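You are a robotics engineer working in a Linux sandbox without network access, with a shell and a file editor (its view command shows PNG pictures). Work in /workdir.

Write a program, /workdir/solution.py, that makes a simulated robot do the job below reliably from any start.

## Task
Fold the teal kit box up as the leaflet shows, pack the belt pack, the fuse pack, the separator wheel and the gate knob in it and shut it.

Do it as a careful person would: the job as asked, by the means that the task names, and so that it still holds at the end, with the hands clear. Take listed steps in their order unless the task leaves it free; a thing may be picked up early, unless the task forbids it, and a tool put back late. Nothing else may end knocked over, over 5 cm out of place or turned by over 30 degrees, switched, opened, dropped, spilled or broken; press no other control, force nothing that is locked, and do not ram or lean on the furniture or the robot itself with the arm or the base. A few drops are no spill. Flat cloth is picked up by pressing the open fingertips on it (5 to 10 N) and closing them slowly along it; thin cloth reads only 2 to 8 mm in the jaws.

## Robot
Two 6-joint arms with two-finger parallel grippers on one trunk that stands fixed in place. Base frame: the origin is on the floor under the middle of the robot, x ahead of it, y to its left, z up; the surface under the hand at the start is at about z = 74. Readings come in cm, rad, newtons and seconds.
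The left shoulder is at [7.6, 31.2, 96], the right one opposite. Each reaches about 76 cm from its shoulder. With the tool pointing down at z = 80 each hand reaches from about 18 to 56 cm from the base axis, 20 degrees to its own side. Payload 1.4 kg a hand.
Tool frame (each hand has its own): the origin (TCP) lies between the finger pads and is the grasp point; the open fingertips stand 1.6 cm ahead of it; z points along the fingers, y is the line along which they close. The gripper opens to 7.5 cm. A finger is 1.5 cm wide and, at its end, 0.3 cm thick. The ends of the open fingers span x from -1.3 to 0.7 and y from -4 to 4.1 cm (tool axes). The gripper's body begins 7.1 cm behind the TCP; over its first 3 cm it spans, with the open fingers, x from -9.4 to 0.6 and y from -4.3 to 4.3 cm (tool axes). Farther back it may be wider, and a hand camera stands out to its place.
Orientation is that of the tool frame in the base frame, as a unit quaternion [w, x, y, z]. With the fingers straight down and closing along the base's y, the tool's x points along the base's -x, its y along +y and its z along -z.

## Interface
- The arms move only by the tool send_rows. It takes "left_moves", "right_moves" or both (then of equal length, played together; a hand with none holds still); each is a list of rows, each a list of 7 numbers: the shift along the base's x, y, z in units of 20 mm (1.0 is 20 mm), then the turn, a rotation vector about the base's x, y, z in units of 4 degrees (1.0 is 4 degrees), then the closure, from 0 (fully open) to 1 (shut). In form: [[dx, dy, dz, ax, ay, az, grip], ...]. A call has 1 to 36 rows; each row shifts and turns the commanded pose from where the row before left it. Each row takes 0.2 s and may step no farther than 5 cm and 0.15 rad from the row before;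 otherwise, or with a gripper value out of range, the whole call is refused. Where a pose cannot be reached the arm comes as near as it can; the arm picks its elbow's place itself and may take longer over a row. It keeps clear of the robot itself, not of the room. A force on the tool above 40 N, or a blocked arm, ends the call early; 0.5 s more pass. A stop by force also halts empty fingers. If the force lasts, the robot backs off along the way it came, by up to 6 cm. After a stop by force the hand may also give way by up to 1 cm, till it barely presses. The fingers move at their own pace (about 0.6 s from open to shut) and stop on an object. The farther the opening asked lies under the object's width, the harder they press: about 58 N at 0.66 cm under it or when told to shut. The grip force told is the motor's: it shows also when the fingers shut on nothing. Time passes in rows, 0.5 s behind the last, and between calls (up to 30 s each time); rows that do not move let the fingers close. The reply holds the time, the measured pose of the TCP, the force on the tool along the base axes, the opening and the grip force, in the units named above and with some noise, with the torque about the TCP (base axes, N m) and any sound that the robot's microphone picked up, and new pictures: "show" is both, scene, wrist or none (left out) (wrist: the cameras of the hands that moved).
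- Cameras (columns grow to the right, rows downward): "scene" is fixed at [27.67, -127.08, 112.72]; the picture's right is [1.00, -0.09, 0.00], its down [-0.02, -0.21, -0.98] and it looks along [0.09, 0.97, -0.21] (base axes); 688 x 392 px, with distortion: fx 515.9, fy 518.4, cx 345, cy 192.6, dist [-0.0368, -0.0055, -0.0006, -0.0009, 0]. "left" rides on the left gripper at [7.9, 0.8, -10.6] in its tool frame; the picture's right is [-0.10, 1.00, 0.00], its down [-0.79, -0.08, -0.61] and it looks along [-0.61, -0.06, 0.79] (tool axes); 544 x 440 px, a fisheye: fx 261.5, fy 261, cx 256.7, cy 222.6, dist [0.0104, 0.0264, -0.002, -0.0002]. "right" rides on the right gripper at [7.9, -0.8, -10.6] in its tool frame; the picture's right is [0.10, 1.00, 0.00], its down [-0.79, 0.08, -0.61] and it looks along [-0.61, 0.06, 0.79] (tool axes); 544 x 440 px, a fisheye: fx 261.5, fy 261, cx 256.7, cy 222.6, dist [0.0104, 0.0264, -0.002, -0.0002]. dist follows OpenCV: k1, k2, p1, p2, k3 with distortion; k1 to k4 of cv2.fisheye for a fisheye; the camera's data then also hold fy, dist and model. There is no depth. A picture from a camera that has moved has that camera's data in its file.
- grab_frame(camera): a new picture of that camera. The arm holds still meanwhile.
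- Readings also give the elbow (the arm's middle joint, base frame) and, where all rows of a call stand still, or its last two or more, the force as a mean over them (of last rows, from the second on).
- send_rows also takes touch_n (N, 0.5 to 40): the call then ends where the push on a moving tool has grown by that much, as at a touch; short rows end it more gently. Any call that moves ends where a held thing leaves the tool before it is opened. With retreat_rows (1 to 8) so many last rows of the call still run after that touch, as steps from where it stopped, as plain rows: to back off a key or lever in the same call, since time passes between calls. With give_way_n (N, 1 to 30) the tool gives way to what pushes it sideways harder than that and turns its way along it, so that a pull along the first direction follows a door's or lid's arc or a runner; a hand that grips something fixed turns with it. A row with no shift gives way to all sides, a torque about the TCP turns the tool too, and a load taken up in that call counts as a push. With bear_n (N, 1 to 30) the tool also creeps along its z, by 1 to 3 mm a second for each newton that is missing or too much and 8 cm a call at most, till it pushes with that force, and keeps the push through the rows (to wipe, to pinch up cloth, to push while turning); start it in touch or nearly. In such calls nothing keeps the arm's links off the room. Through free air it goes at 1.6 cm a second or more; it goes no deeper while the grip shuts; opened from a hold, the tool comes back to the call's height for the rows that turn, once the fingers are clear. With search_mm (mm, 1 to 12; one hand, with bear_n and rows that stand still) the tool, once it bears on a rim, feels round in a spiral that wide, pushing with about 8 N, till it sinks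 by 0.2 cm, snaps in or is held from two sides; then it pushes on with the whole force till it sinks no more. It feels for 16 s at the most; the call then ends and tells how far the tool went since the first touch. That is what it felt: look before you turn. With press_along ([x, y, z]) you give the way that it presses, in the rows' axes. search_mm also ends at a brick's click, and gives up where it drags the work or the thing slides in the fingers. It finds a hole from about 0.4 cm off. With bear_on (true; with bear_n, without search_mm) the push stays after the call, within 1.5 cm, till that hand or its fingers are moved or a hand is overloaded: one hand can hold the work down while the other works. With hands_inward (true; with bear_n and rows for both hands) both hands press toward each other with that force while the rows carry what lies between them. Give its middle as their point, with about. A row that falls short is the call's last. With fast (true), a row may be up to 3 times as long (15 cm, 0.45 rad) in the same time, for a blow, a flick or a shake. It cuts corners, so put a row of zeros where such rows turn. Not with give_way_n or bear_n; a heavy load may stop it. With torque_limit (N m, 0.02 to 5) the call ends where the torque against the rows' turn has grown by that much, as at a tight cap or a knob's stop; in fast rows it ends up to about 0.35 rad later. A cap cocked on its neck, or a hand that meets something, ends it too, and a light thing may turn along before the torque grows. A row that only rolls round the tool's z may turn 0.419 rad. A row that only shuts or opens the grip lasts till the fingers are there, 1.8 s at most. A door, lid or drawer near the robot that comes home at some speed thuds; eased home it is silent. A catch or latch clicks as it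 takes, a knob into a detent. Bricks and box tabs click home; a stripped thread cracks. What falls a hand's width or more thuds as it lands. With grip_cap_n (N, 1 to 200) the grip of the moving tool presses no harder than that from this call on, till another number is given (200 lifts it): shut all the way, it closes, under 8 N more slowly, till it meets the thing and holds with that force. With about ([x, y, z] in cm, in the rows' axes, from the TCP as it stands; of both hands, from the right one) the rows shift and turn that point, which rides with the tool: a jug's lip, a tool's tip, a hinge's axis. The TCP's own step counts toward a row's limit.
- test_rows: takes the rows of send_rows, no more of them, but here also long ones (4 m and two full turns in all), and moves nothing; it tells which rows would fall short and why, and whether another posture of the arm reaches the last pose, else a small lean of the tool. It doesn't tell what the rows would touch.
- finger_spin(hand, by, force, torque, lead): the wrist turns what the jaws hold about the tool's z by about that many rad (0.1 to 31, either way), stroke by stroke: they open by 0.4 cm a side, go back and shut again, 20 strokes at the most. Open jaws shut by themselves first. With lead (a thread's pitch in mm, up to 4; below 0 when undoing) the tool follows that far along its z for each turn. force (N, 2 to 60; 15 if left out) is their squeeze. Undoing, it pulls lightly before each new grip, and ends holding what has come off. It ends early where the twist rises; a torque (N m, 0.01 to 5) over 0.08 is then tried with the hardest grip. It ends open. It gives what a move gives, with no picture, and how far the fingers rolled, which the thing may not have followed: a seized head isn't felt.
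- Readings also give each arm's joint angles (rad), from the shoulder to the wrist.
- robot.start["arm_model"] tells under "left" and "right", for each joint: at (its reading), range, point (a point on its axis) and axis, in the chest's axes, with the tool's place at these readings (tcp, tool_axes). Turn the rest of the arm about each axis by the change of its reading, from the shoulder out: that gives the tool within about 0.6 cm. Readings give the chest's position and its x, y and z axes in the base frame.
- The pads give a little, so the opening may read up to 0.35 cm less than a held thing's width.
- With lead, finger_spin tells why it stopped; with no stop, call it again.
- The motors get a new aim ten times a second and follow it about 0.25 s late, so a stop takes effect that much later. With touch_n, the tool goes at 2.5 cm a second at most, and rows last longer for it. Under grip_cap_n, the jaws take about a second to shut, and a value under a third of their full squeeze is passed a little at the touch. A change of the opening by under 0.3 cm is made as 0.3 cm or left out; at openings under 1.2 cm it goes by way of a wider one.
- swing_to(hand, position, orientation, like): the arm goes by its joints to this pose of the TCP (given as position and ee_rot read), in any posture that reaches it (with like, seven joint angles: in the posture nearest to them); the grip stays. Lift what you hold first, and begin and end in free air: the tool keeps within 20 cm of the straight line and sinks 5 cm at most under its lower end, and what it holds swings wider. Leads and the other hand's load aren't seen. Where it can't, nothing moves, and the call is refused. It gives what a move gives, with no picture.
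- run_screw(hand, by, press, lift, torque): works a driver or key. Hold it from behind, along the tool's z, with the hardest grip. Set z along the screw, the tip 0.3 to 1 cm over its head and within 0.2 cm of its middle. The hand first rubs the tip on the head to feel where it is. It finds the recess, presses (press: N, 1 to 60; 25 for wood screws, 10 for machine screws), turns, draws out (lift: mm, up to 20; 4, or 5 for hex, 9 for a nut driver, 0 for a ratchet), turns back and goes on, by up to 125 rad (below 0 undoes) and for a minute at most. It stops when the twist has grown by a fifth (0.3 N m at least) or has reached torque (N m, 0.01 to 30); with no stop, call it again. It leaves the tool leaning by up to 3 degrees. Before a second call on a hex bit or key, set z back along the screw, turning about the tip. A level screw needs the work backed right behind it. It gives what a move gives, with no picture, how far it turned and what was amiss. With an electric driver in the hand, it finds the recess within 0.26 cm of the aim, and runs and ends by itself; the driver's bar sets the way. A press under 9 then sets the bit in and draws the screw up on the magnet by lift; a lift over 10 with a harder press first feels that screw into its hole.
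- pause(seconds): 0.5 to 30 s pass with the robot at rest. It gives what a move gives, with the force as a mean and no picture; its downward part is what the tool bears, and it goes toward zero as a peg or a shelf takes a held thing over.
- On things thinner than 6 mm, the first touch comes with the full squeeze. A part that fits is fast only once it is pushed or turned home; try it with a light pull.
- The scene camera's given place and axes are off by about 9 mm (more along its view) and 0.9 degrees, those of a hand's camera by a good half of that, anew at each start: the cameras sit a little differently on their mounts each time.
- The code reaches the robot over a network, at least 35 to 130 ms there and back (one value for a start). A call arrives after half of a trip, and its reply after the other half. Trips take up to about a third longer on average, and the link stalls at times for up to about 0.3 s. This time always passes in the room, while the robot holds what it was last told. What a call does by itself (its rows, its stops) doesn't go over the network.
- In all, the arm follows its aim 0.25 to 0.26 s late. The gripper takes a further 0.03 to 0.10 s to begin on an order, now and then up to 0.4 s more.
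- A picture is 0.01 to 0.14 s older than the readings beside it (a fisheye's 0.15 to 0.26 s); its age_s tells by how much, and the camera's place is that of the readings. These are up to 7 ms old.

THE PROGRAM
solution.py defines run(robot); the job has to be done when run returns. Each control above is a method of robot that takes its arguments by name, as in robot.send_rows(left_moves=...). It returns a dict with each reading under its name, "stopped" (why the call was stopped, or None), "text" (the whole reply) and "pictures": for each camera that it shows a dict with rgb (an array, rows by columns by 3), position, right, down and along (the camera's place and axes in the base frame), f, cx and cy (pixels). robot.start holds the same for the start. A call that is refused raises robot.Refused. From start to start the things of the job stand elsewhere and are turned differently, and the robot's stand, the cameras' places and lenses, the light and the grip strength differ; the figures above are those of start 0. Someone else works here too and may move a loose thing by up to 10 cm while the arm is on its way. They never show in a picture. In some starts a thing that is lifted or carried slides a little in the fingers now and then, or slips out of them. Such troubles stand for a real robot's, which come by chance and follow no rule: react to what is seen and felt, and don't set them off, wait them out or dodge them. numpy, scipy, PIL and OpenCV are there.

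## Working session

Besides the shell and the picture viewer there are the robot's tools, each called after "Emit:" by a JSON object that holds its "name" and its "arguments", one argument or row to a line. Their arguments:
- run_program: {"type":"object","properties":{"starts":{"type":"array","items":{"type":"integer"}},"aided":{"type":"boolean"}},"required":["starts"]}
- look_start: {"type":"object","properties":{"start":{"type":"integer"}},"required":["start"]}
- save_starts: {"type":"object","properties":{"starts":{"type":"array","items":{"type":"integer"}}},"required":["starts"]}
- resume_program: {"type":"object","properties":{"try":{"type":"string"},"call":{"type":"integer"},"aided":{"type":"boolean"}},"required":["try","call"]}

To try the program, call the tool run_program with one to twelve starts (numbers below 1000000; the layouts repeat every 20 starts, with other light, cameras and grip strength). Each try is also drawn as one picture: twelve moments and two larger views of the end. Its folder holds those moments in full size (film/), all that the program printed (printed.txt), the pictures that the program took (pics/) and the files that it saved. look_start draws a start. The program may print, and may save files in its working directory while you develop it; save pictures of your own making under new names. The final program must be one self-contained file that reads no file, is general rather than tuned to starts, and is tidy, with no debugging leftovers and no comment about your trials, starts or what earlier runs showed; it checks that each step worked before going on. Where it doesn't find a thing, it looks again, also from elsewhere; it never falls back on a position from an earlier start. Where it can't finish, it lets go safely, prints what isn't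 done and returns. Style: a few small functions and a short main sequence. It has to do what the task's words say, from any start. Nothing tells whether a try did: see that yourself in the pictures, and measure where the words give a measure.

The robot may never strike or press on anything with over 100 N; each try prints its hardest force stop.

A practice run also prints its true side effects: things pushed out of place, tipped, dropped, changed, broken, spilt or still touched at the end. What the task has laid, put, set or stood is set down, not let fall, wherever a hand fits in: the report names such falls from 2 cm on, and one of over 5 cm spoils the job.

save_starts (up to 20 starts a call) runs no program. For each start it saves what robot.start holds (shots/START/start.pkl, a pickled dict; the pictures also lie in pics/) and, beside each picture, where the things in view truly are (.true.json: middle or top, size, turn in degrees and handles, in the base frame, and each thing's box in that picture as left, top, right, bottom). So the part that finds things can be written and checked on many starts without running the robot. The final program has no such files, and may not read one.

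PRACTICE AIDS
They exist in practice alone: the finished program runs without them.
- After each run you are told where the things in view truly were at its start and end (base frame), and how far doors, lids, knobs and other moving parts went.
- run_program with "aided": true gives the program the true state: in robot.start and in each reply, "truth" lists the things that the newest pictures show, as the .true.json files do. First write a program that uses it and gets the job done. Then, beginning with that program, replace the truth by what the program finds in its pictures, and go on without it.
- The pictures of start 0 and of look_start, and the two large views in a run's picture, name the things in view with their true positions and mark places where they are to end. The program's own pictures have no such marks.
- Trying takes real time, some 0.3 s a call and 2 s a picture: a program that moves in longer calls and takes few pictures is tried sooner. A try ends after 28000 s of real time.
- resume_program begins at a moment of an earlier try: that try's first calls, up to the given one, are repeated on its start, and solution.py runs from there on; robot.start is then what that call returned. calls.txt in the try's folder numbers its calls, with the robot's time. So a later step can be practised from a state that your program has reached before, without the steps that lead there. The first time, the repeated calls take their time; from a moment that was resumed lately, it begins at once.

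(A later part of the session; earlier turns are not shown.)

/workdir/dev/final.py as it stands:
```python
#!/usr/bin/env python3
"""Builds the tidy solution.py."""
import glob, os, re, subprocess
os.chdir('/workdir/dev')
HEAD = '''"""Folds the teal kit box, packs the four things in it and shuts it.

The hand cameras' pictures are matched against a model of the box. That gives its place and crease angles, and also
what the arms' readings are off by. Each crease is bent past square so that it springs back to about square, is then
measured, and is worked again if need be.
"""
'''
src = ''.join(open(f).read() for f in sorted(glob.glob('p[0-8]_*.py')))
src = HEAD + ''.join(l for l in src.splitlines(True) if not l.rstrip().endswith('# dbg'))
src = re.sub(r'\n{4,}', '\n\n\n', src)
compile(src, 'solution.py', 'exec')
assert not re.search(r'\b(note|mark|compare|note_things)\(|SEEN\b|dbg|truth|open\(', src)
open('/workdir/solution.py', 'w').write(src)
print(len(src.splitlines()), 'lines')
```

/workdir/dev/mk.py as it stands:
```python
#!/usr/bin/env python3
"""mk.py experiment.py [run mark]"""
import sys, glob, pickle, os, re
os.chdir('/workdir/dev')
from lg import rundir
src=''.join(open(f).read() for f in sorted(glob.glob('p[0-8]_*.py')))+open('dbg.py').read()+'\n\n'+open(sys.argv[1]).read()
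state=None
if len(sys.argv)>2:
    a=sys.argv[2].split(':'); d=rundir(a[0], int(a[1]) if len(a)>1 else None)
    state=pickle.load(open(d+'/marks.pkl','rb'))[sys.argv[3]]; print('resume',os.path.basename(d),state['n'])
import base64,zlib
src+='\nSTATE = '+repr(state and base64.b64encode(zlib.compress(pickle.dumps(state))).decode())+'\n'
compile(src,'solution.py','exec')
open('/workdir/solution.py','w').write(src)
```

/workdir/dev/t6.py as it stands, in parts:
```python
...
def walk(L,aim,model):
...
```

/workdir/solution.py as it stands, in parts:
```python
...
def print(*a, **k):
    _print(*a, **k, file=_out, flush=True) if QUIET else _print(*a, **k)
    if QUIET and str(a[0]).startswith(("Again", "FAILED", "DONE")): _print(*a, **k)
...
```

```bash
cd /workdir/dev; cat p7_lid.py p8_main.py; cat dbg.py
```

```text
# ---------------------------------------------------------------- the lid

LID = ("back", "lid", "flap")
WINGS = ("far wing", "near wing")
LID_STATES = list(itertools.product((0, 12, 22, 32, 40, 48, 56, 64, 72, 81, 90), range(0, 91, 10)))
RIM_HOLD = hand_at((0, -7.2, 5.7), -35, (0, -35))
BACKSTOP = hand_at((0, 9.6, -CARD), 0, (0, 12))
# Where in the blank the fingers' end pinches a panel, with the hand's yaw and lean.
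PINCHES = {"flap": ((0, 31.2), 0, 0), "far wing": ((12.6, 24.9), 0, 15), "near wing": ((-12.6, 24.9), 180, -8)}
# For each crease: the panel to pinch, and the angles of back wall, lid and panel when bent and when let go.
BENDS = {"back": ("flap", (90, 38, -54), (43, 13, 0)),
         "far wing": ("far wing", (48, 16, 162), (43, 13, 100)),
         "near wing": ("near wing", (48, 16, 162), (43, 13, 100)),
         "flap": ("flap", (24, 0, 105), (24, 10, 55))}


def on_panel(name, v, off, back, lid, flap=0):
    """Height and place along the box of the point of a panel that is at v in the flat blank and `off` its inside."""
    return apply(panel_poses({"back": back, "lid": lid, "flap": flap})[name], (0, v, off))[1:]


def behind(back, lid, out=0):
    """The left hand's shut fingers behind the lid: a wedge under its end while it is low, then farther down on it."""
    lean = np.interp(back + lid, (15, 65, 180), (58, 32, 24))
    slope = max(back + lid, 107 - lean)
    v, z = on_panel("lid", 28.96, 0, back, lid) - polar(np.interp(back + lid, (75, 120), (3.5, 8)), slope) + polar(0.4, slope - 90)
    return hand_at((0, v + out, max(z, 1.5)), 0, (-5, lean))


def pinched(panel, back, lid, angle, drawn=0):
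    """The left hand's pose as it pinches the lid's flap or a wing from above, or is drawn back from there."""
    (u, v), yaw, lean = PINCHES[panel]
    pose = panel_poses({"back": back, "lid": lid, panel: angle})[panel] @ shift(u, v, 0) @ turn(X, -90)
    return pose @ hand_at((0, 0, 0), yaw, (lean, 0)) @ shift(0, 0, -drawn)


def tilt(rig):
    """How steeply the lid stands."""
    return rig.angle("back") + rig.angle("lid")


def pinch_flat_lid(rig):
    """Tips the flat lid's flap up off the bench and pinches it. Gives the angles that the lid then has."""
    flap = Flap("left", (0, 28.96), (0, 1), 4.59, 12)
    enter(rig, "left", flap.at(flap.length + 1, 0), OPEN)
    hold(rig, "right", hand_at((0, 18, CARD), 0, (0, -25)), 24, 5 * flap.out)
    if rig.angle("flap") < 14:
        flap.lift(rig)
    flap.stand(rig)
    pose = pinched("flap", 0, 0, 65)
    rig.play("left", [(pose @ shift(0, -gap / 2, 0), closure(gap), 0 * Z) for gap in (6.5, 5, 3.5, 2, 1)], 2)
    rig.go("left", pose, grip=SHUT, grip_cap_n=30)
    note(rig, f"pinched {rig.now['left_grip_width']}", ["left"], cam="right")  # dbg
    rig.belief.expect("flap", 65, 5)
    rig.park("right")
    hold(rig, "right", RIM_HOLD, 12)
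    return 0, 0, 65


def pinch_raised_lid(rig, panel):
    """Pinches the flap or a wing of the raised lid. Gives the angles that the lid then has."""
    hold(rig, "right", RIM_HOLD, 12)
    enter(rig, "left", pinched(panel, *map(rig.angle, ("back", "lid", panel)), 6), OPEN)
    angles = [*map(rig.angle, ("back", "lid", panel))]
    rig.go("left", pinched(panel, *angles, 6), pinched(panel, *angles), grip=closure(4.5), speed=5)
    note(rig, "astride", ["left"], cam="left scene")  # dbg
    rig.go("left", pinched(panel, *angles), grip=SHUT, grip_cap_n=50)
    note(rig, f"pinched {rig.now['left_grip_width']}", ["left"], cam="left")  # dbg
    return angles


def fold_aloft(rig, crease):
    """Folds the back wall, a wing or the flap: the left hand turns the card that it pinches, the right one holds the box."""
    panel, bent, rest = BENDS[crease]
    start = pinch_flat_lid(rig) if crease == "back" else pinch_raised_lid(rig, panel)
    if rig.now["left_grip_width"] < 0.12:
        raise Amiss("the fingers missed the card")
    rig.go("left", *[pinched(panel, *angles) for angles in np.linspace(start, bent, 13)], speed=4)
    note(rig, "bent", ["left"], cam="left right scene")  # dbg
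    rig.wait(8)
    rig.go("left", *[pinched(panel, *angles) for angles in np.linspace(bent, rest, 6)], speed=4)
    rig.go("left", *[pinched(panel, *rest)] * 4, grip=closure(3), grip_cap_n=200)
    rig.go("left", pinched(panel, *rest, 6), speed=5)
    note(rig, "released", ["left"], cam="left right")  # dbg
    for name, angle in zip(("back", "lid", panel), rest):
        rig.belief.expect(name, angle, 8)
    rig.park("left", "right")


def push_lid(rig, back, lid):
    """Pushes the lid from behind, from where it stands to these angles."""
    now = rig.angle("back"), max(rig.angle("lid"), 0)
    start = behind(*now, 5 if rig.angle("flap") > 30 else 9)
    rig.go("left", shift(0, 0, max(0, 10 - apply(start, TIP)[2])) @ start, start, grip=SHUT)
    way = np.linspace(now, (back, max(lid, now[1])), 9)
    rig.go("left", *[behind(*angles) for angles in way], speed=4, push=[0 * Y] + [-1.5 * Y] * 8)
    note(rig, "pushed", ["left"], cam="right")  # dbg


def raise_back(rig):
    """Pushes the back wall up from ajar. It springs back about half way, with the lid standing on it."""
    hold(rig, "right", RIM_HOLD, 12)
    push_lid(rig, 88, 40)
    rig.wait(5)
    rig.go("left", behind(75, 32), behind(62, 26), behind(45, 18, 2), behind(45, 18, 9), speed=6)
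    rig.park("left", "right")


def jaws(upper, lower, up=0):
    """The right hand's pose and closure with its fingers' ends at two points (v, z) of the box's middle plane."""
    v, z = np.subtract(upper, lower)
    gap = min(np.hypot(v, z) - 0.3, 7.5)
    return finger_at((0, *upper), 0, (0, -np.degrees(np.arctan2(z, v))), 1, gap) @ shift(0, 0, -up), closure(gap)


def corner(lid, flap, on_lid, on_flap, ahead):
    """Points on the outside of the lid and of its flap, so far from the crease between them."""
    return (on_panel("lid", 28.96 - on_lid, -0.25, 90, lid) + (ahead, 0),
            on_panel("flap", 28.96 + on_flap, -0.3, 90, lid, flap) + (ahead, 0))


def tuck_flap(rig):
    """Brings the lid down, bends its flap in behind the front wall and presses it home."""
    hold(rig, "right", RIM_HOLD, 12)
    push_lid(rig, 90, 48)
    rig.go("right", shift(0, -3, 1.5) @ RIM_HOLD, hand_at((0, -15, 10), 0, (0, -25)), speed=6)
    rig.go("left", behind(90, 55), behind(90, 66), speed=3, push=-Z)
    note(rig, "down", ["left"], cam="right")  # dbg
    first = corner(65, rig.angle("flap") + 8, 2.6, 2.3, -0.5)
    rig.go("right", hand_at((0, -14, 16), 0, (0, -25)), jaws(*first, up=4)[0], grip=jaws(*first)[1], speed=6)
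    rig.go("right", jaws(*first)[0], speed=3)
    note(rig, "touch", ["right"], cam="right left", side=1)  # dbg
    rig.go("left", shift(0, 2, 2.5) @ behind(90, 64), *[shift(0, v, z) @ BACKSTOP for v, z in ((2, 10), (0.7, 2), (0, 0.8))], speed=6)
    rig.press("left", BACKSTOP, 12)
    note(rig, "corner", cam="right left")  # dbg
    ahead = rig.tip("left")[1] - 9.1
    upper, lower = corner(64, 116, 3.5, 2.7, ahead)
    for push in 2, 3, 4, 5:
        rig.play("right", [(*jaws(upper, lower), push * Y)], 2)
        note(rig, "in", ["right"], cam="right left", side=1)  # dbg
        if rig.tip("right", 1)[1] > upper[0] - 0.3:
            break
    upper, lower = corner(81, 106, 3.3, 2.3, ahead)
    rig.play("right", [(*jaws(*corner(74, 114, 3.5, 2.5, ahead)), push * Y - Z), (*jaws(upper, lower), (push - 1) * Y - Z)], 2)
    note(rig, "tucked", ["right"], cam="right left scene", side=1)  # dbg
    home = (ahead - 3.8, 5.6), (ahead - 11.4, 4)
    rig.play("right", [(*jaws(upper, (ahead + v, 6.4)), -Z) for v in (-7.4, -8.4, -9.6, -10.8)] + [(*jaws(*home), -3 * Z)], 2)
    note(rig, "home", ["right"], cam="right left", side=1)  # dbg
    rig.go("right", jaws(*home, 7)[0], speed=3)
    rig.go("left", *[shift(0, v, z) @ BACKSTOP for v, z in ((0, 0.5), (3, 2), (5, 12))], speed=4)
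    rig.park("left", "right")


def inspect_lid(rig, panel=None):
    """Measures the box's place and the angles of back wall and lid, and that of the flap or a wing."""
    states = [(90, 90, 90)] + [(*state, rig.angle("flap")) for state in LID_STATES]
    question = [panel], np.c_[-24:130:6]
    inspect(rig, "right", (2, -8), [(LID, states)] + [question] * (panel == "flap"), 22)
    if panel in WINGS:
        inspect(rig, "right", (9, -2), [question], 20, 80)


def fold_back(rig, bench):
    """Folds the back wall up, so that the lid stays well raised."""
    def work(_):
        bring_box(rig, bench, 38, -4)
        if tilt(rig) < 12:
            fold_aloft(rig, "back")
        else:
            raise_back(rig)

    repeat(rig, lambda: tilt(rig) > 46, work, lambda: inspect_lid(rig, "flap"), "the back wall does not stay up")


def fold_on_lid(rig, bench, crease, place, least):
    """Folds a wing or the flap, with the box at a place that suits it, so that it stays at the least angle or more."""
    def work(_):
        fold_back(rig, bench)
        bring_box(rig, bench, *place)
        fold_aloft(rig, crease)

    repeat(rig, lambda: rig.angle(crease) > least, work, lambda: inspect_lid(rig, crease), f"the {crease} does not stay folded")


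# ---------------------------------------------------------------- the job

def fold_up(rig, bench):
    """The leaflet's steps in their order, but for the last. The box is slid to where the hands reach each crease."""
    fold(rig, bench, "far side", (bench.far, -11.5), (84, 108))
    fold(rig, bench, "near side", (bench.near, -11.5), (84, 108))
    for half, place in ("near", (bench.near, -11.5)), ("far", (bench.far, -9)):
        for end in "back", "front":
            fold(rig, bench, f"{half} {end} ear", place, (72, 112))
    lock_front(rig, bench)
    fold_back(rig, bench)
    for wing in WINGS:
        fold_on_lid(rig, bench, wing, (min(bench.near + 0.5, 42), -13, 22), 89)
    fold_on_lid(rig, bench, "flap", (38, -4), 42)
    fold_back(rig, bench)  # again, as the work on the flap presses it down


def shut(rig):
    repeat(rig, lambda: min(map(rig.angle, LID)) > 82, lambda _: tuck_flap(rig), lambda: inspect_lid(rig), "the lid does not stay shut")


def job(rig, bench):  # dbg
    fold_up(rig, bench)  # dbg
    for name in THINGS:  # dbg
        pack(rig, bench, name)  # dbg
        mark(rig, bench, name[:4])  # dbg
    shut(rig)  # dbg


def run(robot):
    rig = Rig(robot)
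    left = ["fold the box", *(f"pack the {name}" for name in THINGS), "shut the lid"]
    try:
        bench = survey(rig)
        fold_up(rig, bench)
        left.pop(0)
        for name in THINGS:
            pack(rig, bench, name)
            left.pop(0)
        shut(rig)
        print("The box is folded, packed and shut.")
    except Exception as why:
        print(f"Giving up: {why}. Not done: {', '.join(left)}.")
        with contextlib.suppress(Failed, robot.Refused):
            rig.withdraw()


# ---- development helpers
import pickle, time
np.set_printoptions(precision=2, suppress=True, linewidth=170)
TRUE_NAMES = {"front wall": "front", "wall top": "rim", "inner wall": "inner", "back wall": "back", "lid": "lid", "lid flap": "flap",
              "left side": "near side", "right side": "far side", "left lid wing": "near wing", "right lid wing": "far wing",
              "left front ear": "near front ear", "right front ear": "far front ear", "left back ear": "near back ear", "right back ear": "far back ear"}

def true_angles(truth):
    return {TRUE_NAMES[t["name"][13:]]: t["now"] for t in truth or [] if t["name"][13:] in TRUE_NAMES and "now" in t}

def true_box(truth):
    for t in truth or []:
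        if t["name"] == "teal kit box":
            return t["centre"], t["yaw"], t.get("tilt")

def overlay(belief, view, x=None, scale=1):
    im = cv2.resize(view.picture["rgb"][..., ::-1], None, fx=scale, fy=scale, interpolation=cv2.INTER_CUBIC)
    x = belief.x if x is None else x
    poses = panel_poses(belief.angles(x)); stack = np.array(list(poses.values()))[EDGE_PANEL]
    pts = np.einsum("nij,nj->ni", stack[:, :3, :3], EDGE_POINTS) + stack[:, :3, 3]
    C = inv(belief.camera(view, x)) @ belief.box(x)
    vis = first_hit(poses, inv(C)[:3, 3], pts) > 0.99
    for p, cut in zip(project(view.picture, apply(C, pts[vis])), EDGE_CUT[vis]):
        cv2.circle(im, tuple(np.int32((p + .5) * scale - .5)), 1, (0, 0, 255) if cut else (255, 0, 255), -1)
    return im

class Logged:
    """Records every call for offline study."""
    def __init__(self, robot):
        self._r, self.start, self.Refused = robot, robot.start, robot.Refused
        self.log = [("start", {}, robot.start)]
        self.angles, self.boxtrue, self.n = true_angles(robot.start.get("truth")), true_box(robot.start.get("truth")), 0
        self.marks = {}; self.n0 = 0; self.shown = {}; self.told = {}; self.skip = set()
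    def __getattr__(self, name):
        def call(**kw):
            r = getattr(self._r, name)(**kw)
            self.n += 1
            self.log.append((name, kw, r))
            if r.get("pictures"):
                self.fresh = true_angles(r.get("truth")); self.angles.update(self.fresh); self.boxtrue = true_box(r.get("truth")) or self.boxtrue
            odd = [x for x in r.get("text", "").split("\n") if x and not x.startswith(("left_", "right_", "time_s", "chest", "left joints", "right joints", "taken", "stops so far"))]
            if odd or r.get("stopped"): print("   !", self.n + self.n0, [x[:150].replace("out of reach, approached as far as the arm can", "") for x in odd] or r.get("stopped"))
            return r
        return call

def vec(v, n=1): return '(' + ' '.join('%g' % (round(float(x), n) + 0) for x in v) + ')'

def note(rig, tag, hands=HANDS, cam=None, side=0, gap=7.5):
    R = rig.robot
    s = "%3d %-10s" % (R.n + getattr(R, "n0", 0), tag)
    for h in hands:
        P = TIP + [0, side * (rig.now[h + "_grip_width"] / 2 + .15), 0]
        aim, tip = apply(inv(rig.box) @ rig.goal[h], P), apply(inv(rig.box) @ rig.pose(h), P)
        s += " %s %s off %s F %s" % (h[0], vec(tip), vec(tip - aim), vec(rig.box[:3, :3].T @ rig.now[h + "_force"], 0))
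    if cam:
        for c in cam.split() if R.start.get('truth') or STATE else (): R.grab_frame(camera=c)
        s += " | " + " ".join("%s=%.0f" % ("".join(w[:2] for w in k.split()), v) for k, v in R.angles.items() if abs(v - R.told.get(k, 0)) > 2.5) + " " + str(R.boxtrue and vec([*R.boxtrue[0][:2], R.boxtrue[1], R.boxtrue[2] or 0]))
        R.told.update({k: v for k, v in R.angles.items() if abs(v - R.told.get(k, 0)) > 2.5})
    print(s)

def short(k): return "".join(w[:2] for w in k.split())

def compare(rig, tag):
    R = rig.robot; B = rig.belief; A = B.angles()
    show = [k for k in CREASES if abs(R.angles.get(k, 0) - A[k]) > 2.5 or abs(A[k] - R.shown.get(k, 0)) > 3]
    R.shown.update({k: A[k] for k in show})
    print("%3d %-8s t %.0f box %s true %s |" % (R.n + R.n0, tag, rig.now["time_s"], vec(B.place), R.boxtrue and vec([*R.boxtrue[0][:2], R.boxtrue[1]])),
          " ".join("%s %.0f/%.0f" % (short(k), R.angles.get(k, 0), A[k]) for k in show), "|", *SEEN[-3:])
    SEEN.clear()

def note_things(rig, bench, seen):
    T = {t["name"]: t for t in rig.robot.log[-1][2].get("truth") or []}
    print("%3d things" % (rig.robot.n + rig.robot.n0), *["%s d%.1f (%.1f %.1f %.0f) %s" % (n[:4], d, x, y, a, vec(np.array([x, y]) - T[n]["centre"][:2]) if n in T else "") for d, n, x, y, a in seen])

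def mark(rig, bench, name):
    """Remembers the state for resume_program."""
    R = rig.robot; bench = R.bench = bench or R.bench
    n = R.n + R.n0
    R.marks[name] = pickle.loads(pickle.dumps(dict(n=n, x=rig.belief.x, cov=rig.belief.cov, loose=rig.belief.loose, aim=rig.aim, grip=rig.grip, goal=rig.goal, push=rig.push, clicks=rig.clicks,
                         skip=R.skip, angles=R.angles, model={"arm_model": R.model["arm_model"], "chest position": R.model["chest position"]}, bench=bench.__dict__)))
    print("@", name, n)

def restore(rig, state):
    rig.belief.x, rig.belief.cov, rig.belief.loose = state["x"], state["cov"], state["loose"]
    rig.aim, rig.grip, rig.goal, rig.push, rig.clicks = (state[k] for k in ("aim", "grip", "goal", "push", "clicks"))
    bench = Bench.__new__(Bench); bench.__dict__.update(state["bench"])
    return bench

_print = print
def print(*a, **k):
    _print(*a, **k, file=_out, flush=True) if QUIET else _print(*a, **k)
    if QUIET and str(a[0]).startswith(("Again", "FAILED", "DONE")): _print(*a, **k)
QUIET = False

def run(robot):
    import base64, zlib, traceback
    global QUIET, _out; QUIET = True; _out = open("out.txt", "w")
    R = Logged(robot)
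    R.model = robot.start
    state = STATE and pickle.loads(zlib.decompress(base64.b64decode(STATE)))
    if state:
        R.model = state["model"]; R.start = dict(robot.start, **R.model); R.n0 = state["n"]; R.angles = dict(state["angles"]); R.skip = state.get("skip", set())
    rig = Rig(R)
    try:
        bench = restore(rig, state) if state else survey(rig)
        if not state: compare(rig, "survey"); mark(rig, bench, "survey")
        R.bench = bench
        main(rig, bench)
        print("DONE")
    except Exception as why:
        print("FAILED", [f"{f.name}:{f.lineno}" for f in traceback.extract_tb(why.__traceback__)], repr(why))
    finally:
        for _, _, r in R.log:
            for p in r.get("pictures", {}).values(): p["rgb"] = cv2.imencode(".png", p["rgb"])[1] if p["rgb"].ndim == 3 else p["rgb"]
        pickle.dump(R.log, open("log.pkl", "wb")); pickle.dump(R.marks, open("marks.pkl", "wb"))

SEEN = []
```

```bash
cd /workdir/dev; cat all.py; cat e46.py; ./mk.py all.py; cat dall.sh; ls /workdir /workdir/runs 2>/dev/null | tail -30
```

```text
main = job
def main(rig, bench):
    go=rig.go; n=[0]
    def hard(*a,**k):
        if k.get('grip_cap_n')==10:
            n[0]+=1
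            if n[0]<=HARD: k['grip_cap_n']=40
        return go(*a,**k)
    rig.go=hard
    lock_front(rig,bench)
HARD=4
(./dry.py 0 1 2 3 4 5 6 7 8 9 "$@" > /tmp/d1.txt 2>&1 &  ./dry.py 10 11 12 13 14 15 16 17 18 19 "$@" > /tmp/d2.txt 2>&1; wait); cat /tmp/d1.txt /tmp/d2.txt | grep -v "calls\|slid " | tr '\n' ' ' | sed 's/start \([0-9]\)/\ns\1/g' | cut -c1-500
072_start47
072_start49
072_start55
073_start49
074_start49
075_start39
075_start43
075_start48
075_start50
075_start52
075_start58
075_start61
075_start69
076_start100
076_start102
076_start104
076_start105
076_start106
076_start107
076_start113
076_start114
076_start115
076_start116
077_start43
078_start24
078_start42
078_start45
078_start51
079_start45
080_start45
```

Emit:
{"name": "run_program", "arguments": {
  "starts": [44,62,64,53,57,59],
  "aided": true
}}

```text
start 44: the program ran to its end; ended at 1291 s after 728 calls; force stops 0; side effects: none; picture: runs/081_start44/film.png
truly, at the start (base frame, cm): teal kit box middle [33.3, -13.9, 74.1], turned -15.0 degrees; belt pack middle [60.4, 22.3, 74.9], turned 111.0 degrees; teal kit box inside top [33.3, -13.8, 74.3], turned -15.0 degrees; fuse pack middle [32.4, 26.3, 74.8], turned -98.0 degrees; separator wheel middle [61.7, -35.4, 74.9], turned 74.0 degrees; gate knob middle [22.6, -47.1, 75.0], turned 166.0 degrees; teal kit box left lid wing middle [27.7, 9.9, 74.1], turned to 0.0 degrees (shut 90.0, open 0.0); teal kit box lid middle [38.6, 6.7, 74.1], turned to 0.0 degrees (shut 90.0, open 0.0); teal kit box front wall middle [30.5, -24.5, 74.1], turned to -0.0 degrees (shut 90.0, open 0.0); teal kit box wall top middle [29.8, -27.5, 74.1], turned to -0.0 degrees (shut 90.0, open 0.0); teal kit box back wall middle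 [36.0, -3.4, 74.1], turned to -0.0 degrees (shut 90.0, open 0.0); teal kit box left back ear middle [24.0, -0.4, 74.1], turned to 0.0 degrees (shut 90.0, open 0.0); teal kit box lid flap middle [41.1, 16.3, 74.1], turned to 0.0 degrees (shut 90.0, open 0.0); teal kit box inner wall middle [29.0, -30.4, 74.1], turned to -0.0 degrees (shut 90.0, open 0.0); teal kit box right front ear middle [42.6, -27.5, 74.1], turned to -0.0 degrees (shut 90.0, open 0.0); teal kit box left front ear middle [18.6, -21.2, 74.1], turned to -0.0 degrees (shut 90.0, open 0.0)
truly, at the end (base frame, cm): teal kit box wall top middle [38.6, -11.5, 79.7], turned to 86.4 degrees (shut 90.0, open 0.0); teal kit box front wall middle [38.6, -11.8, 76.9], turned to 89.5 degrees (shut 90.0, open 0.0); teal kit box left front ear middle [31.9, -11.6, 76.9], turned to 89.6 degrees (shut 90.0, open 0.0); teal kit box inner wall middle [38.6, -11.1, 77.0], turned to 92.8 degrees (shut 90.0, open 0.0); teal kit box lid flap middle [38.6, -10.7, 77.5], turned to 87.9 degrees (shut 90.0, open 0.0); teal kit box back wall middle [38.5, 4.6, 76.9], turned to 87.7 degrees (shut 90.0, open 0.0); teal kit box lid middle [38.5, -2.9, 79.7], turned to 91.8 degrees (shut 90.0, open 0.0); teal kit box left back ear middle [31.7, 4.1, 76.9], turned to 89.5 degrees (shut 90.0, open 0.0); teal kit box left lid wing middle [29.5, -3.4, 77.6], turned to 93.1 degrees (shut 90.0, open 0.0); teal kit box left side middle [28.9, -3.8, 76.9], turned to 89.2 degrees (shut 90.0, open 0.0); teal kit box right side middle [48.2, -3.5, 76.9], turned to 89.2 degrees (shut 90.0, open 0.0); leaflet middle [65.1, -6.3, 87.3], turned -85.0 degrees
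truly, parts that move: teal kit box left lid wing turns from 90 (shut) to 0 (open) degrees: 0 at the start, 0 to 157.6 on the way, 93.1 at the end; teal kit box lid turns from 90 (shut) to 0 (open) degrees: 0 at the start, -0.2 to 91.8 on the way, 91.8 at the end; teal kit box front wall turns from 90 (shut) to 0 (open) degrees: -0 at the start, -0 to 90.5 on the way, 89.5 at the end; teal kit box wall top turns from 90 (shut) to 0 (open) degrees: -0 at the start, -0.2 to 97.1 on the way, 86.4 at the end; teal kit box back wall turns from 90 (shut) to 0 (open) degrees: -0 at the start, -0.1 to 90.5 on the way, 87.7 at the end; teal kit box left back ear turns from 90 (shut) to 0 (open) degrees: 0 at the start, -28.5 to 171.5 on the way, 89.5 at the end; teal kit box lid flap turns from 90 (shut) to 0 (open) degrees: 0 at the start, -52.8 to 100.9 on the way, 87.9 at the end; teal kit box inner wall turns from 90 (shut) to 0 (open) degrees: -0 at the start, -0 to 109.3 on the way, 92.8 at the end
DONE

start 62: the program ran to its end; ended at 1291 s after 743 calls; force stops 0; side effects: none; picture: runs/081_start62/film.png
truly, at the start (base frame, cm): teal kit box middle [35.8, -1.5, 74.1], turned -3.0 degrees; belt pack middle [41.7, 39.3, 74.9], turned 58.0 degrees; teal kit box inside top [35.8, -1.3, 74.3], turned -3.0 degrees; fuse pack middle [33.6, 51.9, 74.8], turned 39.0 degrees; separator wheel middle [38.2, -34.1, 74.9], turned 90.0 degrees; gate knob middle [55.0, -11.4, 75.0], turned -49.0 degrees; teal kit box lid middle [37.1, 19.8, 74.1], turned to 0.0 degrees (shut 90.0, open 0.0); teal kit box left lid wing middle [25.8, 20.8, 74.1], turned to 0.0 degrees (shut 90.0, open 0.0); teal kit box lid flap middle [37.7, 29.7, 74.1],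 turned to 0.0 degrees (shut 90.0, open 0.0); teal kit box back wall middle [36.5, 9.4, 74.1], turned to -0.0 degrees (shut 90.0, open 0.0); teal kit box left back ear middle [24.1, 10.0, 74.1], turned to 0.0 degrees (shut 90.0, open 0.0); teal kit box right lid wing middle [48.4, 19.5, 74.1], turned to 0.0 degrees (shut 90.0, open 0.0); teal kit box right back ear middle [48.8, 8.5, 74.1], turned to 0.0 degrees (shut 90.0, open 0.0); teal kit box inner wall middle [34.8, -18.5, 74.1], turned to -0.0 degrees (shut 90.0, open 0.0); teal kit box left side middle [23.4, -0.8, 74.1], turned to 0.0 degrees (shut 90.0, open 0.0); teal kit box wall top middle [35.0, -15.5, 74.1], turned to -0.0 degrees (shut 90.0, open 0.0)
truly, at the end (base frame, cm): teal kit box wall top middle [39.1, -11.3, 79.7], turned to 87.0 degrees (shut 90.0, open 0.0); teal kit box front wall middle [39.1, -11.6, 76.9], turned to 89.5 degrees (shut 90.0, open 0.0); teal kit box inner wall middle [39.1, -10.9, 77.0], turned to 92.3 degrees (shut 90.0, open 0.0); teal kit box lid flap middle [39.1, -10.4, 77.3], turned to 87.2 degrees (shut 90.0, open 0.0); teal kit box back wall middle [38.9, 4.9, 76.9], turned to 87.7 degrees (shut 90.0, open 0.0); teal kit box left back ear middle [32.1, 4.3, 76.9], turned to 89.6 degrees (shut 90.0, open 0.0); teal kit box lid middle [39.0, -2.7, 79.6], turned to 92.6 degrees (shut 90.0, open 0.0); teal kit box left side middle [29.3, -3.6, 76.9], turned to 89.3 degrees (shut 90.0, open 0.0); teal kit box left lid wing middle [29.9, -3.2, 77.5], turned to 93.7 degrees (shut 90.0, open 0.0); teal kit box right side middle [48.6, -3.3, 76.9], turned to 91.1 degrees (shut 90.0, open 0.0); leaflet middle [70.3, 2.6, 87.3], turned -87.0 degrees
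truly, parts that move: teal kit box lid turns from 90 (shut) to 0 (open) degrees: 0 at the start, -0.3 to 92.6 on the way, 92.6 at the end; teal kit box left lid wing turns from 90 (shut) to 0 (open) degrees: 0 at the start, 0 to 159.3 on the way, 93.7 at the end; teal kit box lid flap turns from 90 (shut) to 0 (open) degrees: 0 at the start, -53 to 108.1 on the way, 87.2 at the end; teal kit box back wall turns from 90 (shut) to 0 (open) degrees: -0 at the start, -0.1 to 90.5 on the way, 87.7 at the end; teal kit box left back ear turns from 90 (shut) to 0 (open) degrees: 0 at the start, -24.2 to 172 on the way, 89.6 at the end; teal kit box right lid wing turns from 90 (shut) to 0 (open) degrees: 0 at the start, 0 to 159.4 on the way, 94.7 at the end; teal kit box right back ear turns from 90 (shut) to 0 (open) degrees: 0 at the start, -59.9 to 172 on the way, 90 at the end; teal kit box inner wall turns from 90 (shut) to 0 (open) degrees: -0 at the start, -0 to 109.1 on the way, 92.3 at the end
Again: a move was stopped.
Again: the fuse pack is not where it was.
DONE

start 64: the program ran to its end; ended at 1312 s after 723 calls; force stops 0; side effects: none; picture: runs/081_start64/film.png
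truly, at the start (base frame, cm): teal kit box middle [33.3, -13.9, 74.1], turned -15.0 degrees; belt pack middle [60.4, 22.3, 74.9], turned 111.0 degrees; teal kit box inside top [33.3, -13.8, 74.3], turned -15.0 degrees; fuse pack middle [32.4, 26.3, 74.8], turned -98.0 degrees; separator wheel middle [61.7, -35.4, 74.9], turned 74.0 degrees; gate knob middle [22.6, -47.1, 75.0], turned 166.0 degrees; teal kit box front wall middle [30.5, -24.5, 74.1], turned to -0.0 degrees (shut 90.0, open 0.0); teal kit box left lid wing middle [27.7, 9.9, 74.1], turned to 0.0 degrees (shut 90.0, open 0.0); teal kit box wall top middle [29.8, -27.5, 74.1], turned to -0.0 degrees (shut 90.0, open 0.0); teal kit box lid middle [38.6, 6.7, 74.1], turned to 0.0 degrees (shut 90.0, open 0.0); teal kit box inner wall middle [29.0, -30.4, 74.1], turned to -0.0 degrees (shut 90.0, open 0.0); teal kit box right front ear middle [42.6, -27.5, 74.1], turned to -0.0 degrees (shut 90.0, open 0.0); teal kit box lid flap middle [41.1, 16.3, 74.1], turned to 0.0 degrees (shut 90.0, open 0.0); teal kit box back wall middle [36.0, -3.4, 74.1], turned to -0.0 degrees (shut 90.0, open 0.0); teal kit box left back ear middle [24.0, -0.4, 74.1], turned to 0.0 degrees (shut 90.0, open 0.0); teal kit box left front ear middle [18.6, -21.2, 74.1], turned to -0.0 degrees (shut 90.0, open 0.0)
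truly, at the end (base frame, cm): teal kit box wall top middle [38.8, -11.3, 79.7], turned to 87.2 degrees (shut 90.0, open 0.0); teal kit box front wall middle [38.8, -11.7, 76.9], turned to 89.5 degrees (shut 90.0, open 0.0); teal kit box inner wall middle [38.8, -10.9, 77.0], turned to 92.1 degrees (shut 90.0, open 0.0); teal kit box lid flap middle [38.8, -10.5, 77.4], turned to 87.5 degrees (shut 90.0, open 0.0); teal kit box back wall middle [38.5, 4.8, 76.9], turned to 87.7 degrees (shut 90.0, open 0.0); teal kit box left back ear middle [31.8, 4.3, 76.9], turned to 89.5 degrees (shut 90.0, open 0.0); teal kit box lid middle [38.6, -2.8, 79.7], turned to 92.2 degrees (shut 90.0, open 0.0); teal kit box left side middle [29.0, -3.6, 76.9], turned to 89.3 degrees (shut 90.0, open 0.0); teal kit box left lid wing middle [29.5, -3.2, 77.5], turned to 92.8 degrees (shut 90.0, open 0.0); teal kit box right side middle [48.2, -3.3, 76.9], turned to 91.1 degrees (shut 90.0, open 0.0); leaflet middle [65.3, -6.3, 87.3], turned -86.0 degrees
truly, parts that move: teal kit box front wall turns from 90 (shut) to 0 (open) degrees: -0 at the start, -0.2 to 90.5 on the way, 89.5 at the end; teal kit box left lid wing turns from 90 (shut) to 0 (open) degrees: 0 at the start, 0 to 157.5 on the way, 92.8 at the end; teal kit box wall top turns from 90 (shut) to 0 (open) degrees: -0 at the start, -0.3 to 97.3 on the way, 87.2 at the end; teal kit box lid turns from 90 (shut) to 0 (open) degrees: 0 at the start, -0.2 to 92.2 on the way, 92.2 at the end; teal kit box inner wall turns from 90 (shut) to 0 (open) degrees: -0 at the start, -0 to 111 on the way, 92.1 at the end; teal kit box right front ear turns from 90 (shut) to 0 (open) degrees: -0 at the start, -62.9 to 172 on the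 way, 89.6 at the end; teal kit box lid flap turns from 90 (shut) to 0 (open) degrees: 0 at the start, -52.5 to 102.6 on the way, 87.5 at the end; teal kit box back wall turns from 90 (shut) to 0 (open) degrees: -0 at the start, -0.1 to 90.5 on the way, 87.7 at the end
DONE

start 53: the program ran to its end; ended at 1328 s after 753 calls; force stops 0; side effects: none; picture: runs/081_start53/film.png
truly, at the start (base frame, cm): teal kit box middle [45.7, -13.4, 74.1], turned -7.0 degrees; belt pack middle [53.9, 39.2, 74.9], turned 177.0 degrees; teal kit box inside top [45.7, -13.2, 74.3], turned -7.0 degrees; fuse pack middle [31.6, 28.5, 74.8], turned -73.0 degrees; separator wheel middle [66.3, -24.2, 74.9], turned 10.0 degrees; gate knob middle [46.6, -40.8, 75.0], turned -144.0 degrees; teal kit box left lid wing middle [37.3, 9.6, 74.1], turned to 0.0 degrees (shut 90.0, open 0.0); teal kit box left back ear middle [34.8, -1.1, 74.1], turned to 0.0 degrees (shut 90.0, open 0.0); teal kit box lid middle [48.5, 7.8, 74.1], turned to 0.0 degrees (shut 90.0, open 0.0); teal kit box left front ear middle [32.0, -22.4, 74.1], turned to -0.0 degrees (shut 90.0, open 0.0); teal kit box left side middle [33.4, -11.8, 74.1], turned to 0.0 degrees (shut 90.0, open 0.0); teal kit box lid flap middle [49.8, 17.6, 74.1], turned to 0.0 degrees (shut 90.0, open 0.0); teal kit box back wall middle [47.1, -2.6, 74.1], turned to -0.0 degrees (shut 90.0, open 0.0); teal kit box front wall middle [44.3, -24.2, 74.1], turned to -0.0 degrees (shut 90.0, open 0.0); teal kit box wall top middle [43.9, -27.3, 74.1], turned to -0.0 degrees (shut 90.0, open 0.0); teal kit box inner wall middle [43.5, -30.3, 74.1], turned to -0.0 degrees (shut 90.0, open 0.0)
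truly, at the end (base frame, cm): teal kit box wall top middle [37.6, -11.1, 79.7], turned to 86.8 degrees (shut 90.0, open 0.0); teal kit box front wall middle [37.6, -11.4, 76.9], turned to 89.5 degrees (shut 90.0, open 0.0); teal kit box left front ear middle [30.8, -11.3, 76.9], turned to 89.6 degrees (shut 90.0, open 0.0); teal kit box inner wall middle [37.6, -10.7, 77.0], turned to 92.5 degrees (shut 90.0, open 0.0); teal kit box lid flap middle [37.6, -10.3, 77.5], turned to 87.9 degrees (shut 90.0, open 0.0); teal kit box back wall middle [37.1, 5.0, 76.9], turned to 87.7 degrees (shut 90.0, open 0.0); teal kit box left back ear middle [30.4, 4.4, 76.9], turned to 89.5 degrees (shut 90.0, open 0.0); teal kit box lid middle [37.3, -2.5, 79.7], turned to 91.8 degrees (shut 90.0, open 0.0); teal kit box left lid wing middle [28.3, -3.1, 77.6], turned to 93.4 degrees (shut 90.0, open 0.0); teal kit box left side middle [27.7, -3.5, 76.9], turned to 89.2 degrees (shut 90.0, open 0.0); teal kit box right side middle [46.9, -3.0, 76.9], turned to 91.2 degrees (shut 90.0, open 0.0)
truly, parts that move: teal kit box left lid wing turns from 90 (shut) to 0 (open) degrees: 0 at the start, 0 to 158.6 on the way, 93.4 at the end; teal kit box left back ear turns from 90 (shut) to 0 (open) degrees: 0 at the start, -24.6 to 172 on the way, 89.5 at the end; teal kit box lid turns from 90 (shut) to 0 (open) degrees: 0 at the start, -0.3 to 91.8 on the way, 91.8 at the end; teal kit box left front ear turns from 90 (shut) to 0 (open) degrees: -0 at the start, -24.7 to 172 on the way, 89.6 at the end; teal kit box left side turns from 90 (shut) to 0 (open) degrees: 0 at the start, 0 to 145.2 on the way, 89.2 at the end; teal kit box lid flap turns from 90 (shut) to 0 (open) degrees: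 0 at the start, -53.7 to 100.3 on the way, 87.9 at the end; teal kit box back wall turns from 90 (shut) to 0 (open) degrees: -0 at the start, -0.1 to 90.5 on the way, 87.7 at the end; teal kit box front wall turns from 90 (shut) to 0 (open) degrees: -0 at the start, -0.1 to 90.5 on the way, 89.5 at the end
Again: the finger slipped off the card's edge.
Again: the gate knob is not where it was.
DONE

start 57: the program ran to its end; ended at 1295 s after 715 calls; force stops 0; side effects: none; picture: runs/081_start57/film.png
truly, at the start (base frame, cm): teal kit box middle [35.7, -16.3, 74.1], turned 5.0 degrees; belt pack middle [42.7, 33.4, 74.9], turned 20.0 degrees; teal kit box inside top [35.7, -16.2, 74.3], turned 5.0 degrees; fuse pack middle [66.4, 20.5, 74.8], turned 78.0 degrees; separator wheel middle [39.2, -44.7, 74.9], turned -132.0 degrees; gate knob middle [46.6, -42.4, 75.0], turned 64.0 degrees; teal kit box inner wall middle [37.1, -33.3, 74.1], turned to -0.0 degrees (shut 90.0, open 0.0); teal kit box wall top middle [36.9, -30.3, 74.1], turned to -0.0 degrees (shut 90.0, open 0.0); teal kit box lid flap middle [33.1, 14.8, 74.1], turned to 0.0 degrees (shut 90.0, open 0.0); teal kit box left front ear middle [24.2, -28.1, 74.1], turned to -0.0 degrees (shut 90.0, open 0.0); teal kit box front wall middle [36.6, -27.2, 74.1], turned to -0.0 degrees (shut 90.0, open 0.0); teal kit box right lid wing middle [45.2, 6.2, 74.1], turned to 0.0 degrees (shut 90.0, open 0.0); teal kit box right front ear middle [49.0, -26.0, 74.1], turned to -0.0 degrees (shut 90.0, open 0.0); teal kit box lid middle [33.9, 4.9, 74.1], turned to 0.0 degrees (shut 90.0, open 0.0)
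truly, at the end (base frame, cm): teal kit box wall top middle [39.0, -10.7, 79.7], turned to 87.5 degrees (shut 90.0, open 0.0); teal kit box front wall middle [39.0, -11.1, 76.9], turned to 89.5 degrees (shut 90.0, open 0.0); teal kit box inner wall middle [39.0, -10.4, 77.0], turned to 91.8 degrees (shut 90.0, open 0.0); teal kit box lid flap middle [39.0, -9.9, 77.4], turned to 87.6 degrees (shut 90.0, open 0.0); teal kit box back wall middle [38.9, 5.4, 76.9], turned to 87.7 degrees (shut 90.0, open 0.0); teal kit box left back ear middle [32.2, 4.9, 76.9], turned to 89.5 degrees (shut 90.0, open 0.0); teal kit box lid middle [39.0, -2.2, 79.7], turned to 92.1 degrees (shut 90.0, open 0.0); teal kit box left lid wing middle [29.9, -2.6, 77.6], turned to 93.2 degrees (shut 90.0, open 0.0); teal kit box left side middle [29.3, -2.9, 76.9], turned to 89.3 degrees (shut 90.0, open 0.0); teal kit box right side middle [48.6, -2.8, 76.9], turned to 89.7 degrees (shut 90.0, open 0.0); leaflet middle [66.6, -18.9, 87.3], turned -89.0 degrees
truly, parts that move: teal kit box inner wall turns from 90 (shut) to 0 (open) degrees: -0 at the start, -0 to 109.6 on the way, 91.8 at the end; teal kit box wall top turns from 90 (shut) to 0 (open) degrees: -0 at the start, -0.3 to 97 on the way, 87.5 at the end; teal kit box lid flap turns from 90 (shut) to 0 (open) degrees: 0 at the start, -53.1 to 104.1 on the way, 87.6 at the end; teal kit box left front ear turns from 90 (shut) to 0 (open) degrees: -0 at the start, -27.9 to 172 on the way, 89.6 at the end; teal kit box front wall turns from 90 (shut) to 0 (open) degrees: -0 at the start, -0 to 90.5 on the way, 89.5 at the end; teal kit box right lid wing turns from 90 (shut) to 0 (open) degrees: 0 at the start, 0 to 159.1 on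 the way, 94 at the end; teal kit box right front ear turns from 90 (shut) to 0 (open) degrees: -0 at the start, -41.8 to 172 on the way, 90.1 at the end; teal kit box lid turns from 90 (shut) to 0 (open) degrees: 0 at the start, -0.2 to 92.1 on the way, 92.1 at the end
DONE

start 59: the program ran to its end; ended at 1322 s after 769 calls; force stops 0; side effects: none; picture: runs/081_start59/film.png
truly, at the start (base frame, cm): teal kit box middle [38.2, -8.0, 74.1], turned 26.0 degrees; belt pack middle [63.0, 31.0, 74.9], turned 126.0 degrees; teal kit box inside top [38.1, -7.9, 74.3], turned 26.0 degrees; fuse pack middle [40.2, 31.7, 74.8], turned 153.0 degrees; separator wheel middle [60.5, -23.9, 74.9], turned 66.0 degrees; gate knob middle [27.9, -30.9, 75.0], turned 90.0 degrees; teal kit box left side middle [27.0, -13.4, 74.1], turned to 0.0 degrees (shut 90.0, open 0.0); teal kit box left front ear middle [31.7, -23.1, 74.1], turned to -0.0 degrees (shut 90.0, open 0.0); teal kit box lid middle [29.0, 11.2, 74.1], turned to -0.0 degrees (shut 90.0, open 0.0); teal kit box lid flap middle [24.7, 20.2, 74.1], turned to 0.0 degrees (shut 90.0, open 0.0); teal kit box front wall middle [42.9, -17.9, 74.1], turned to -0.0 degrees (shut 90.0, open 0.0); teal kit box left back ear middle [22.4, -3.7, 74.1], turned to 0.0 degrees (shut 90.0, open 0.0); teal kit box right lid wing middle [39.1, 16.4, 74.1], turned to 0.0 degrees (shut 90.0, open 0.0); teal kit box wall top middle [44.3, -20.7, 74.1], turned to -0.0 degrees (shut 90.0, open 0.0); teal kit box back wall middle [33.5, 1.8, 74.1], turned to -0.0 degrees (shut 90.0, open 0.0); teal kit box left lid wing middle [18.6, 6.6, 74.1], turned to 0.0 degrees (shut 90.0, open 0.0)
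truly, at the end (base frame, cm): teal kit box wall top middle [39.6, -11.3, 79.7], turned to 86.5 degrees (shut 90.0, open 0.0); teal kit box front wall middle [39.6, -11.6, 76.9], turned to 89.5 degrees (shut 90.0, open 0.0); teal kit box inner wall middle [39.6, -10.9, 77.0], turned to 92.8 degrees (shut 90.0, open 0.0); teal kit box lid flap middle [39.6, -10.5, 77.3], turned to 87.5 degrees (shut 90.0, open 0.0); teal kit box back wall middle [39.1, 4.8, 76.9], turned to 87.7 degrees (shut 90.0, open 0.0); teal kit box left back ear middle [32.4, 4.2, 76.9], turned to 89.6 degrees (shut 90.0, open 0.0); teal kit box lid middle [39.4, -2.7, 79.6], turned to 92.3 degrees (shut 90.0, open 0.0); teal kit box left side middle [29.7, -3.7, 76.9], turned to 89.3 degrees (shut 90.0, open 0.0); teal kit box left lid wing middle [30.3, -3.4, 77.5], turned to 93.5 degrees (shut 90.0, open 0.0); teal kit box right side middle [49.0, -3.2, 76.9], turned to 91.2 degrees (shut 90.0, open 0.0)
truly, parts that move: teal kit box left side turns from 90 (shut) to 0 (open) degrees: 0 at the start, 0 to 146.8 on the way, 89.3 at the end; teal kit box left front ear turns from 90 (shut) to 0 (open) degrees: -0 at the start, -27.9 to 172 on the way, 89.6 at the end; teal kit box lid turns from 90 (shut) to 0 (open) degrees: -0 at the start, -0.1 to 92.3 on the way, 92.3 at the end; teal kit box lid flap turns from 90 (shut) to 0 (open) degrees: 0 at the start, -54.7 to 101.7 on the way, 87.5 at the end; teal kit box front wall turns from 90 (shut) to 0 (open) degrees: -0 at the start, -0.2 to 90.5 on the way, 89.5 at the end; teal kit box left back ear turns from 90 (shut) to 0 (open) degrees: 0 at the start, -27.9 to 172 on the way, 89.6 at the end; teal kit box right lid wing turns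 from 90 (shut) to 0 (open) degrees: 0 at the start, 0 to 159.4 on the way, 94.3 at the end; teal kit box wall top turns from 90 (shut) to 0 (open) degrees: -0 at the start, -0.3 to 97.5 on the way, 86.5 at the end
DONE
```

```bash
cd /workdir/dev; grep -n -B8 -A12 "Again" ../runs/081_start62/out.txt | cut -c1-220 | head -90
```

```text
107-601 things fuse d2.3 (36.5 52.1 39) (-0.7 0.2) belt d0.6 (41.2 39.4 56) (-0.5 0.1)
108-604 grasp 4.36 l (3.4 43.1 0.1) off (0.2 0 0.3) F (-1 0 1)
109-611 set 4.36   l (2.9 2.5 0.5) off (0 0.2 0.3) F (-1 0 2)
110-616 things belt d0.5 (42.0 -1.5 180) (-0.3 -0.2)
111-@ belt 618
112-621 things fuse d0.6 (36.8 52.0 38) (-0.4 0.1)
113-624 grasp 3.43 l (-0.9 55.8 0.1) off (0.1 0 0.2) F (-2 -1 1)
114-   ! 630 ['stopped in row 7 (left hand): the held thing left the tool; the commanded pose is now the measured one']
115:Again: a move was stopped.
116-633 resync     l (-1.6 34.3 11) off (0 0.1 0.1) F (0 0 1)
117-635 resync     r (-2.5 -25.7 10.8) off (0.1 0 0) F (0 1 -1)
118-638 seen     t 1122 box (38.6 -4.2 1) true (39.1 -4 1) | ri 87/90 fl 52/49 nesi 89/85 newi 95/79 nebaea 89/92 fasi 91/96 | 272/349 236/235 271/293
119-642 things
120-646 things
121-650 things fuse d1.7 (33.5 -1.1 180) (-1 -0.1) belt d1.4 (41.4 -1.5 180) (-0.9 -0.2) gate d0.7 (50.8 -37.5 14) (-1.5 -0.5) sepa d0.3 (36.9 -36.1 45) (-1.4 -0.4)
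122:Again: the fuse pack is not where it was.
123-656 seen     t 1155 box (38.5 -4.2 1) true (39.1 -4 1) | ri 87/90 fl 52/49 nesi 89/85 newi 95/80 nebaea 89/91 fasi 91/95 | 175/189 277/288
124-@ fuse 657
125-660 things gate d1.3 (50.9 -37.4 180) (-1.4 -0.4) sepa d0.6 (37.2 -35.9 180) (-1 -0.2)
126-663 grasp 4.26 r (-2.3 -31.7 0.2) off (0 0.1 0.1) F (-3 1 1)
127-669 set 4.26   r (3 -4.3 0.4) off (-0.4 -0.1 0.2) F (1 -1 3)
128-674 things fuse d1.6 (33.2 -0.5 180) (-1.2 0.5) belt d1.2 (41.4 -1.0 180) (-0.9 0.3) sepa d0.9 (41.4 -7.1 6) (-1 0.7)
129-@ sepa 676
130-679 things gate d0.6 (51.2 -37.2 90) (-1 -0.2)
131-682 grasp 3.86 r (11.9 -33.8 0.1) off (0.1 0 0.2) F (-7 1 2)
132-688 set 3.86   r (-3.6 -4.4 0.3) off (-0.2 -0.2 0.1) F (-4 -1 5)
133-693 things belt d1.2 (41.6 -0.8 180) (-0.7 0.6) fuse d1.1 (33.5 -0.5 180) (-1 0.5) sepa d1.0 (41.6 -7.0 180) (-0.8 0.8) gate d0.5 (34.6 -7.5 90) (-1 0.3)
134-@ gate 695
```

View /workdir/runs/081_start44/film.png

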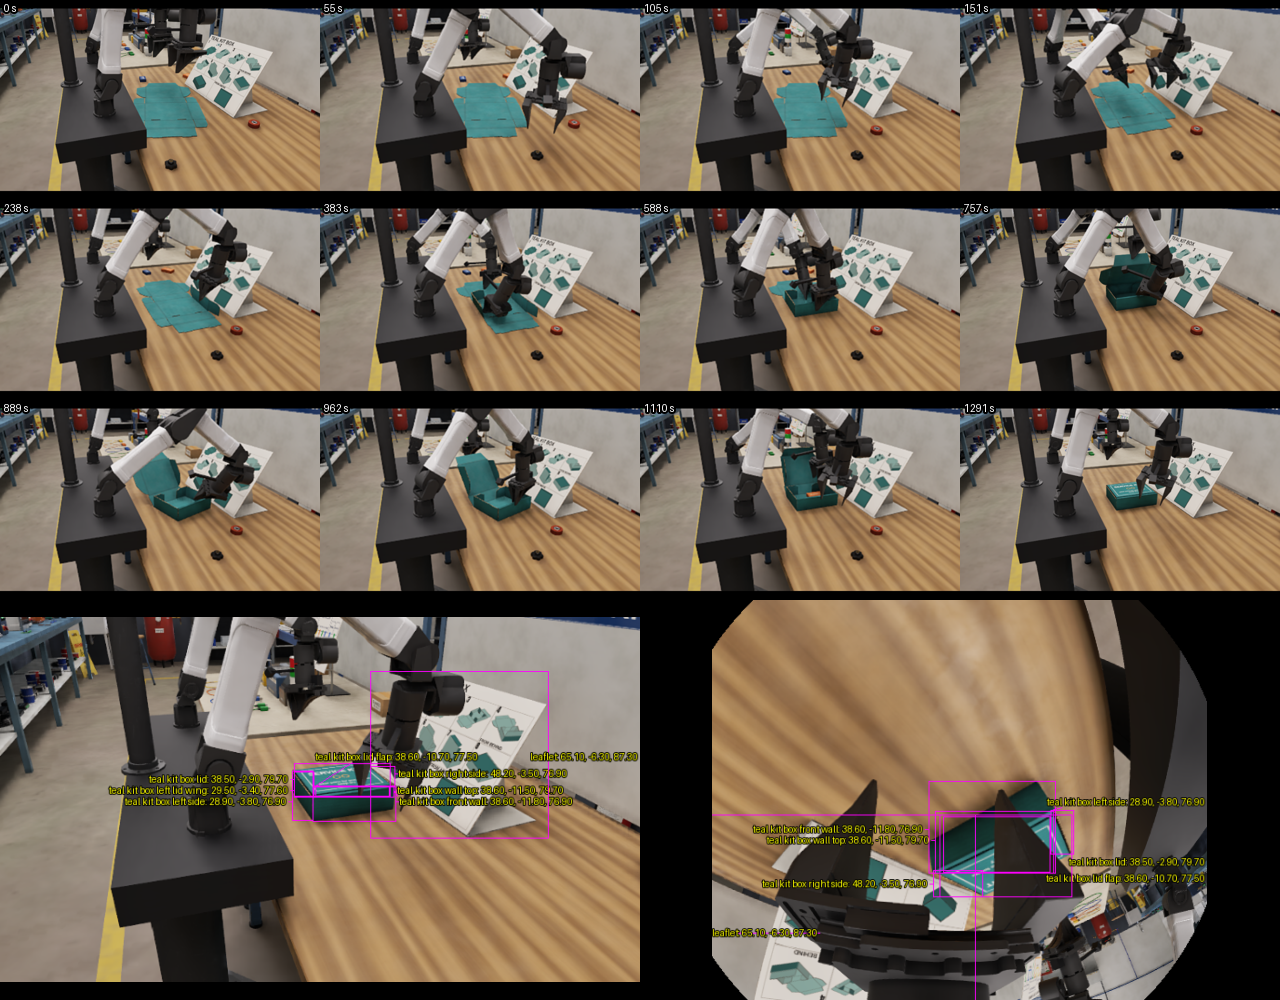

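```bash
cd /workdir/dev; ./final.py; python3 -m pyflakes ../solution.py 2>&1 | head; python3 - <<'E'
import re,ast
src=open('/workdir/solution.py').read()
t=ast.parse(src)
names=[]
for n in ast.walk(t):
    if isinstance(n,(ast.FunctionDef,ast.ClassDef)): names.append(n.name)
for n in t.body:
    if isinstance(n,ast.Assign):
        for x in ast.walk(n.targets[0]):
            if isinstance(x,ast.Name): names.append(x.id)
for n in names:
    if len(re.findall(r'\b'+n+r'\b',src))<2: print('unused',n)
print(max(map(len,src.splitlines())))
E
mkdir -p v2; cp ../solution.py v2/solution.py; cp p[0-8]_*.py v2/
```

```text
1614 lines
python3.13: No module named pyflakes
unused run
142
```

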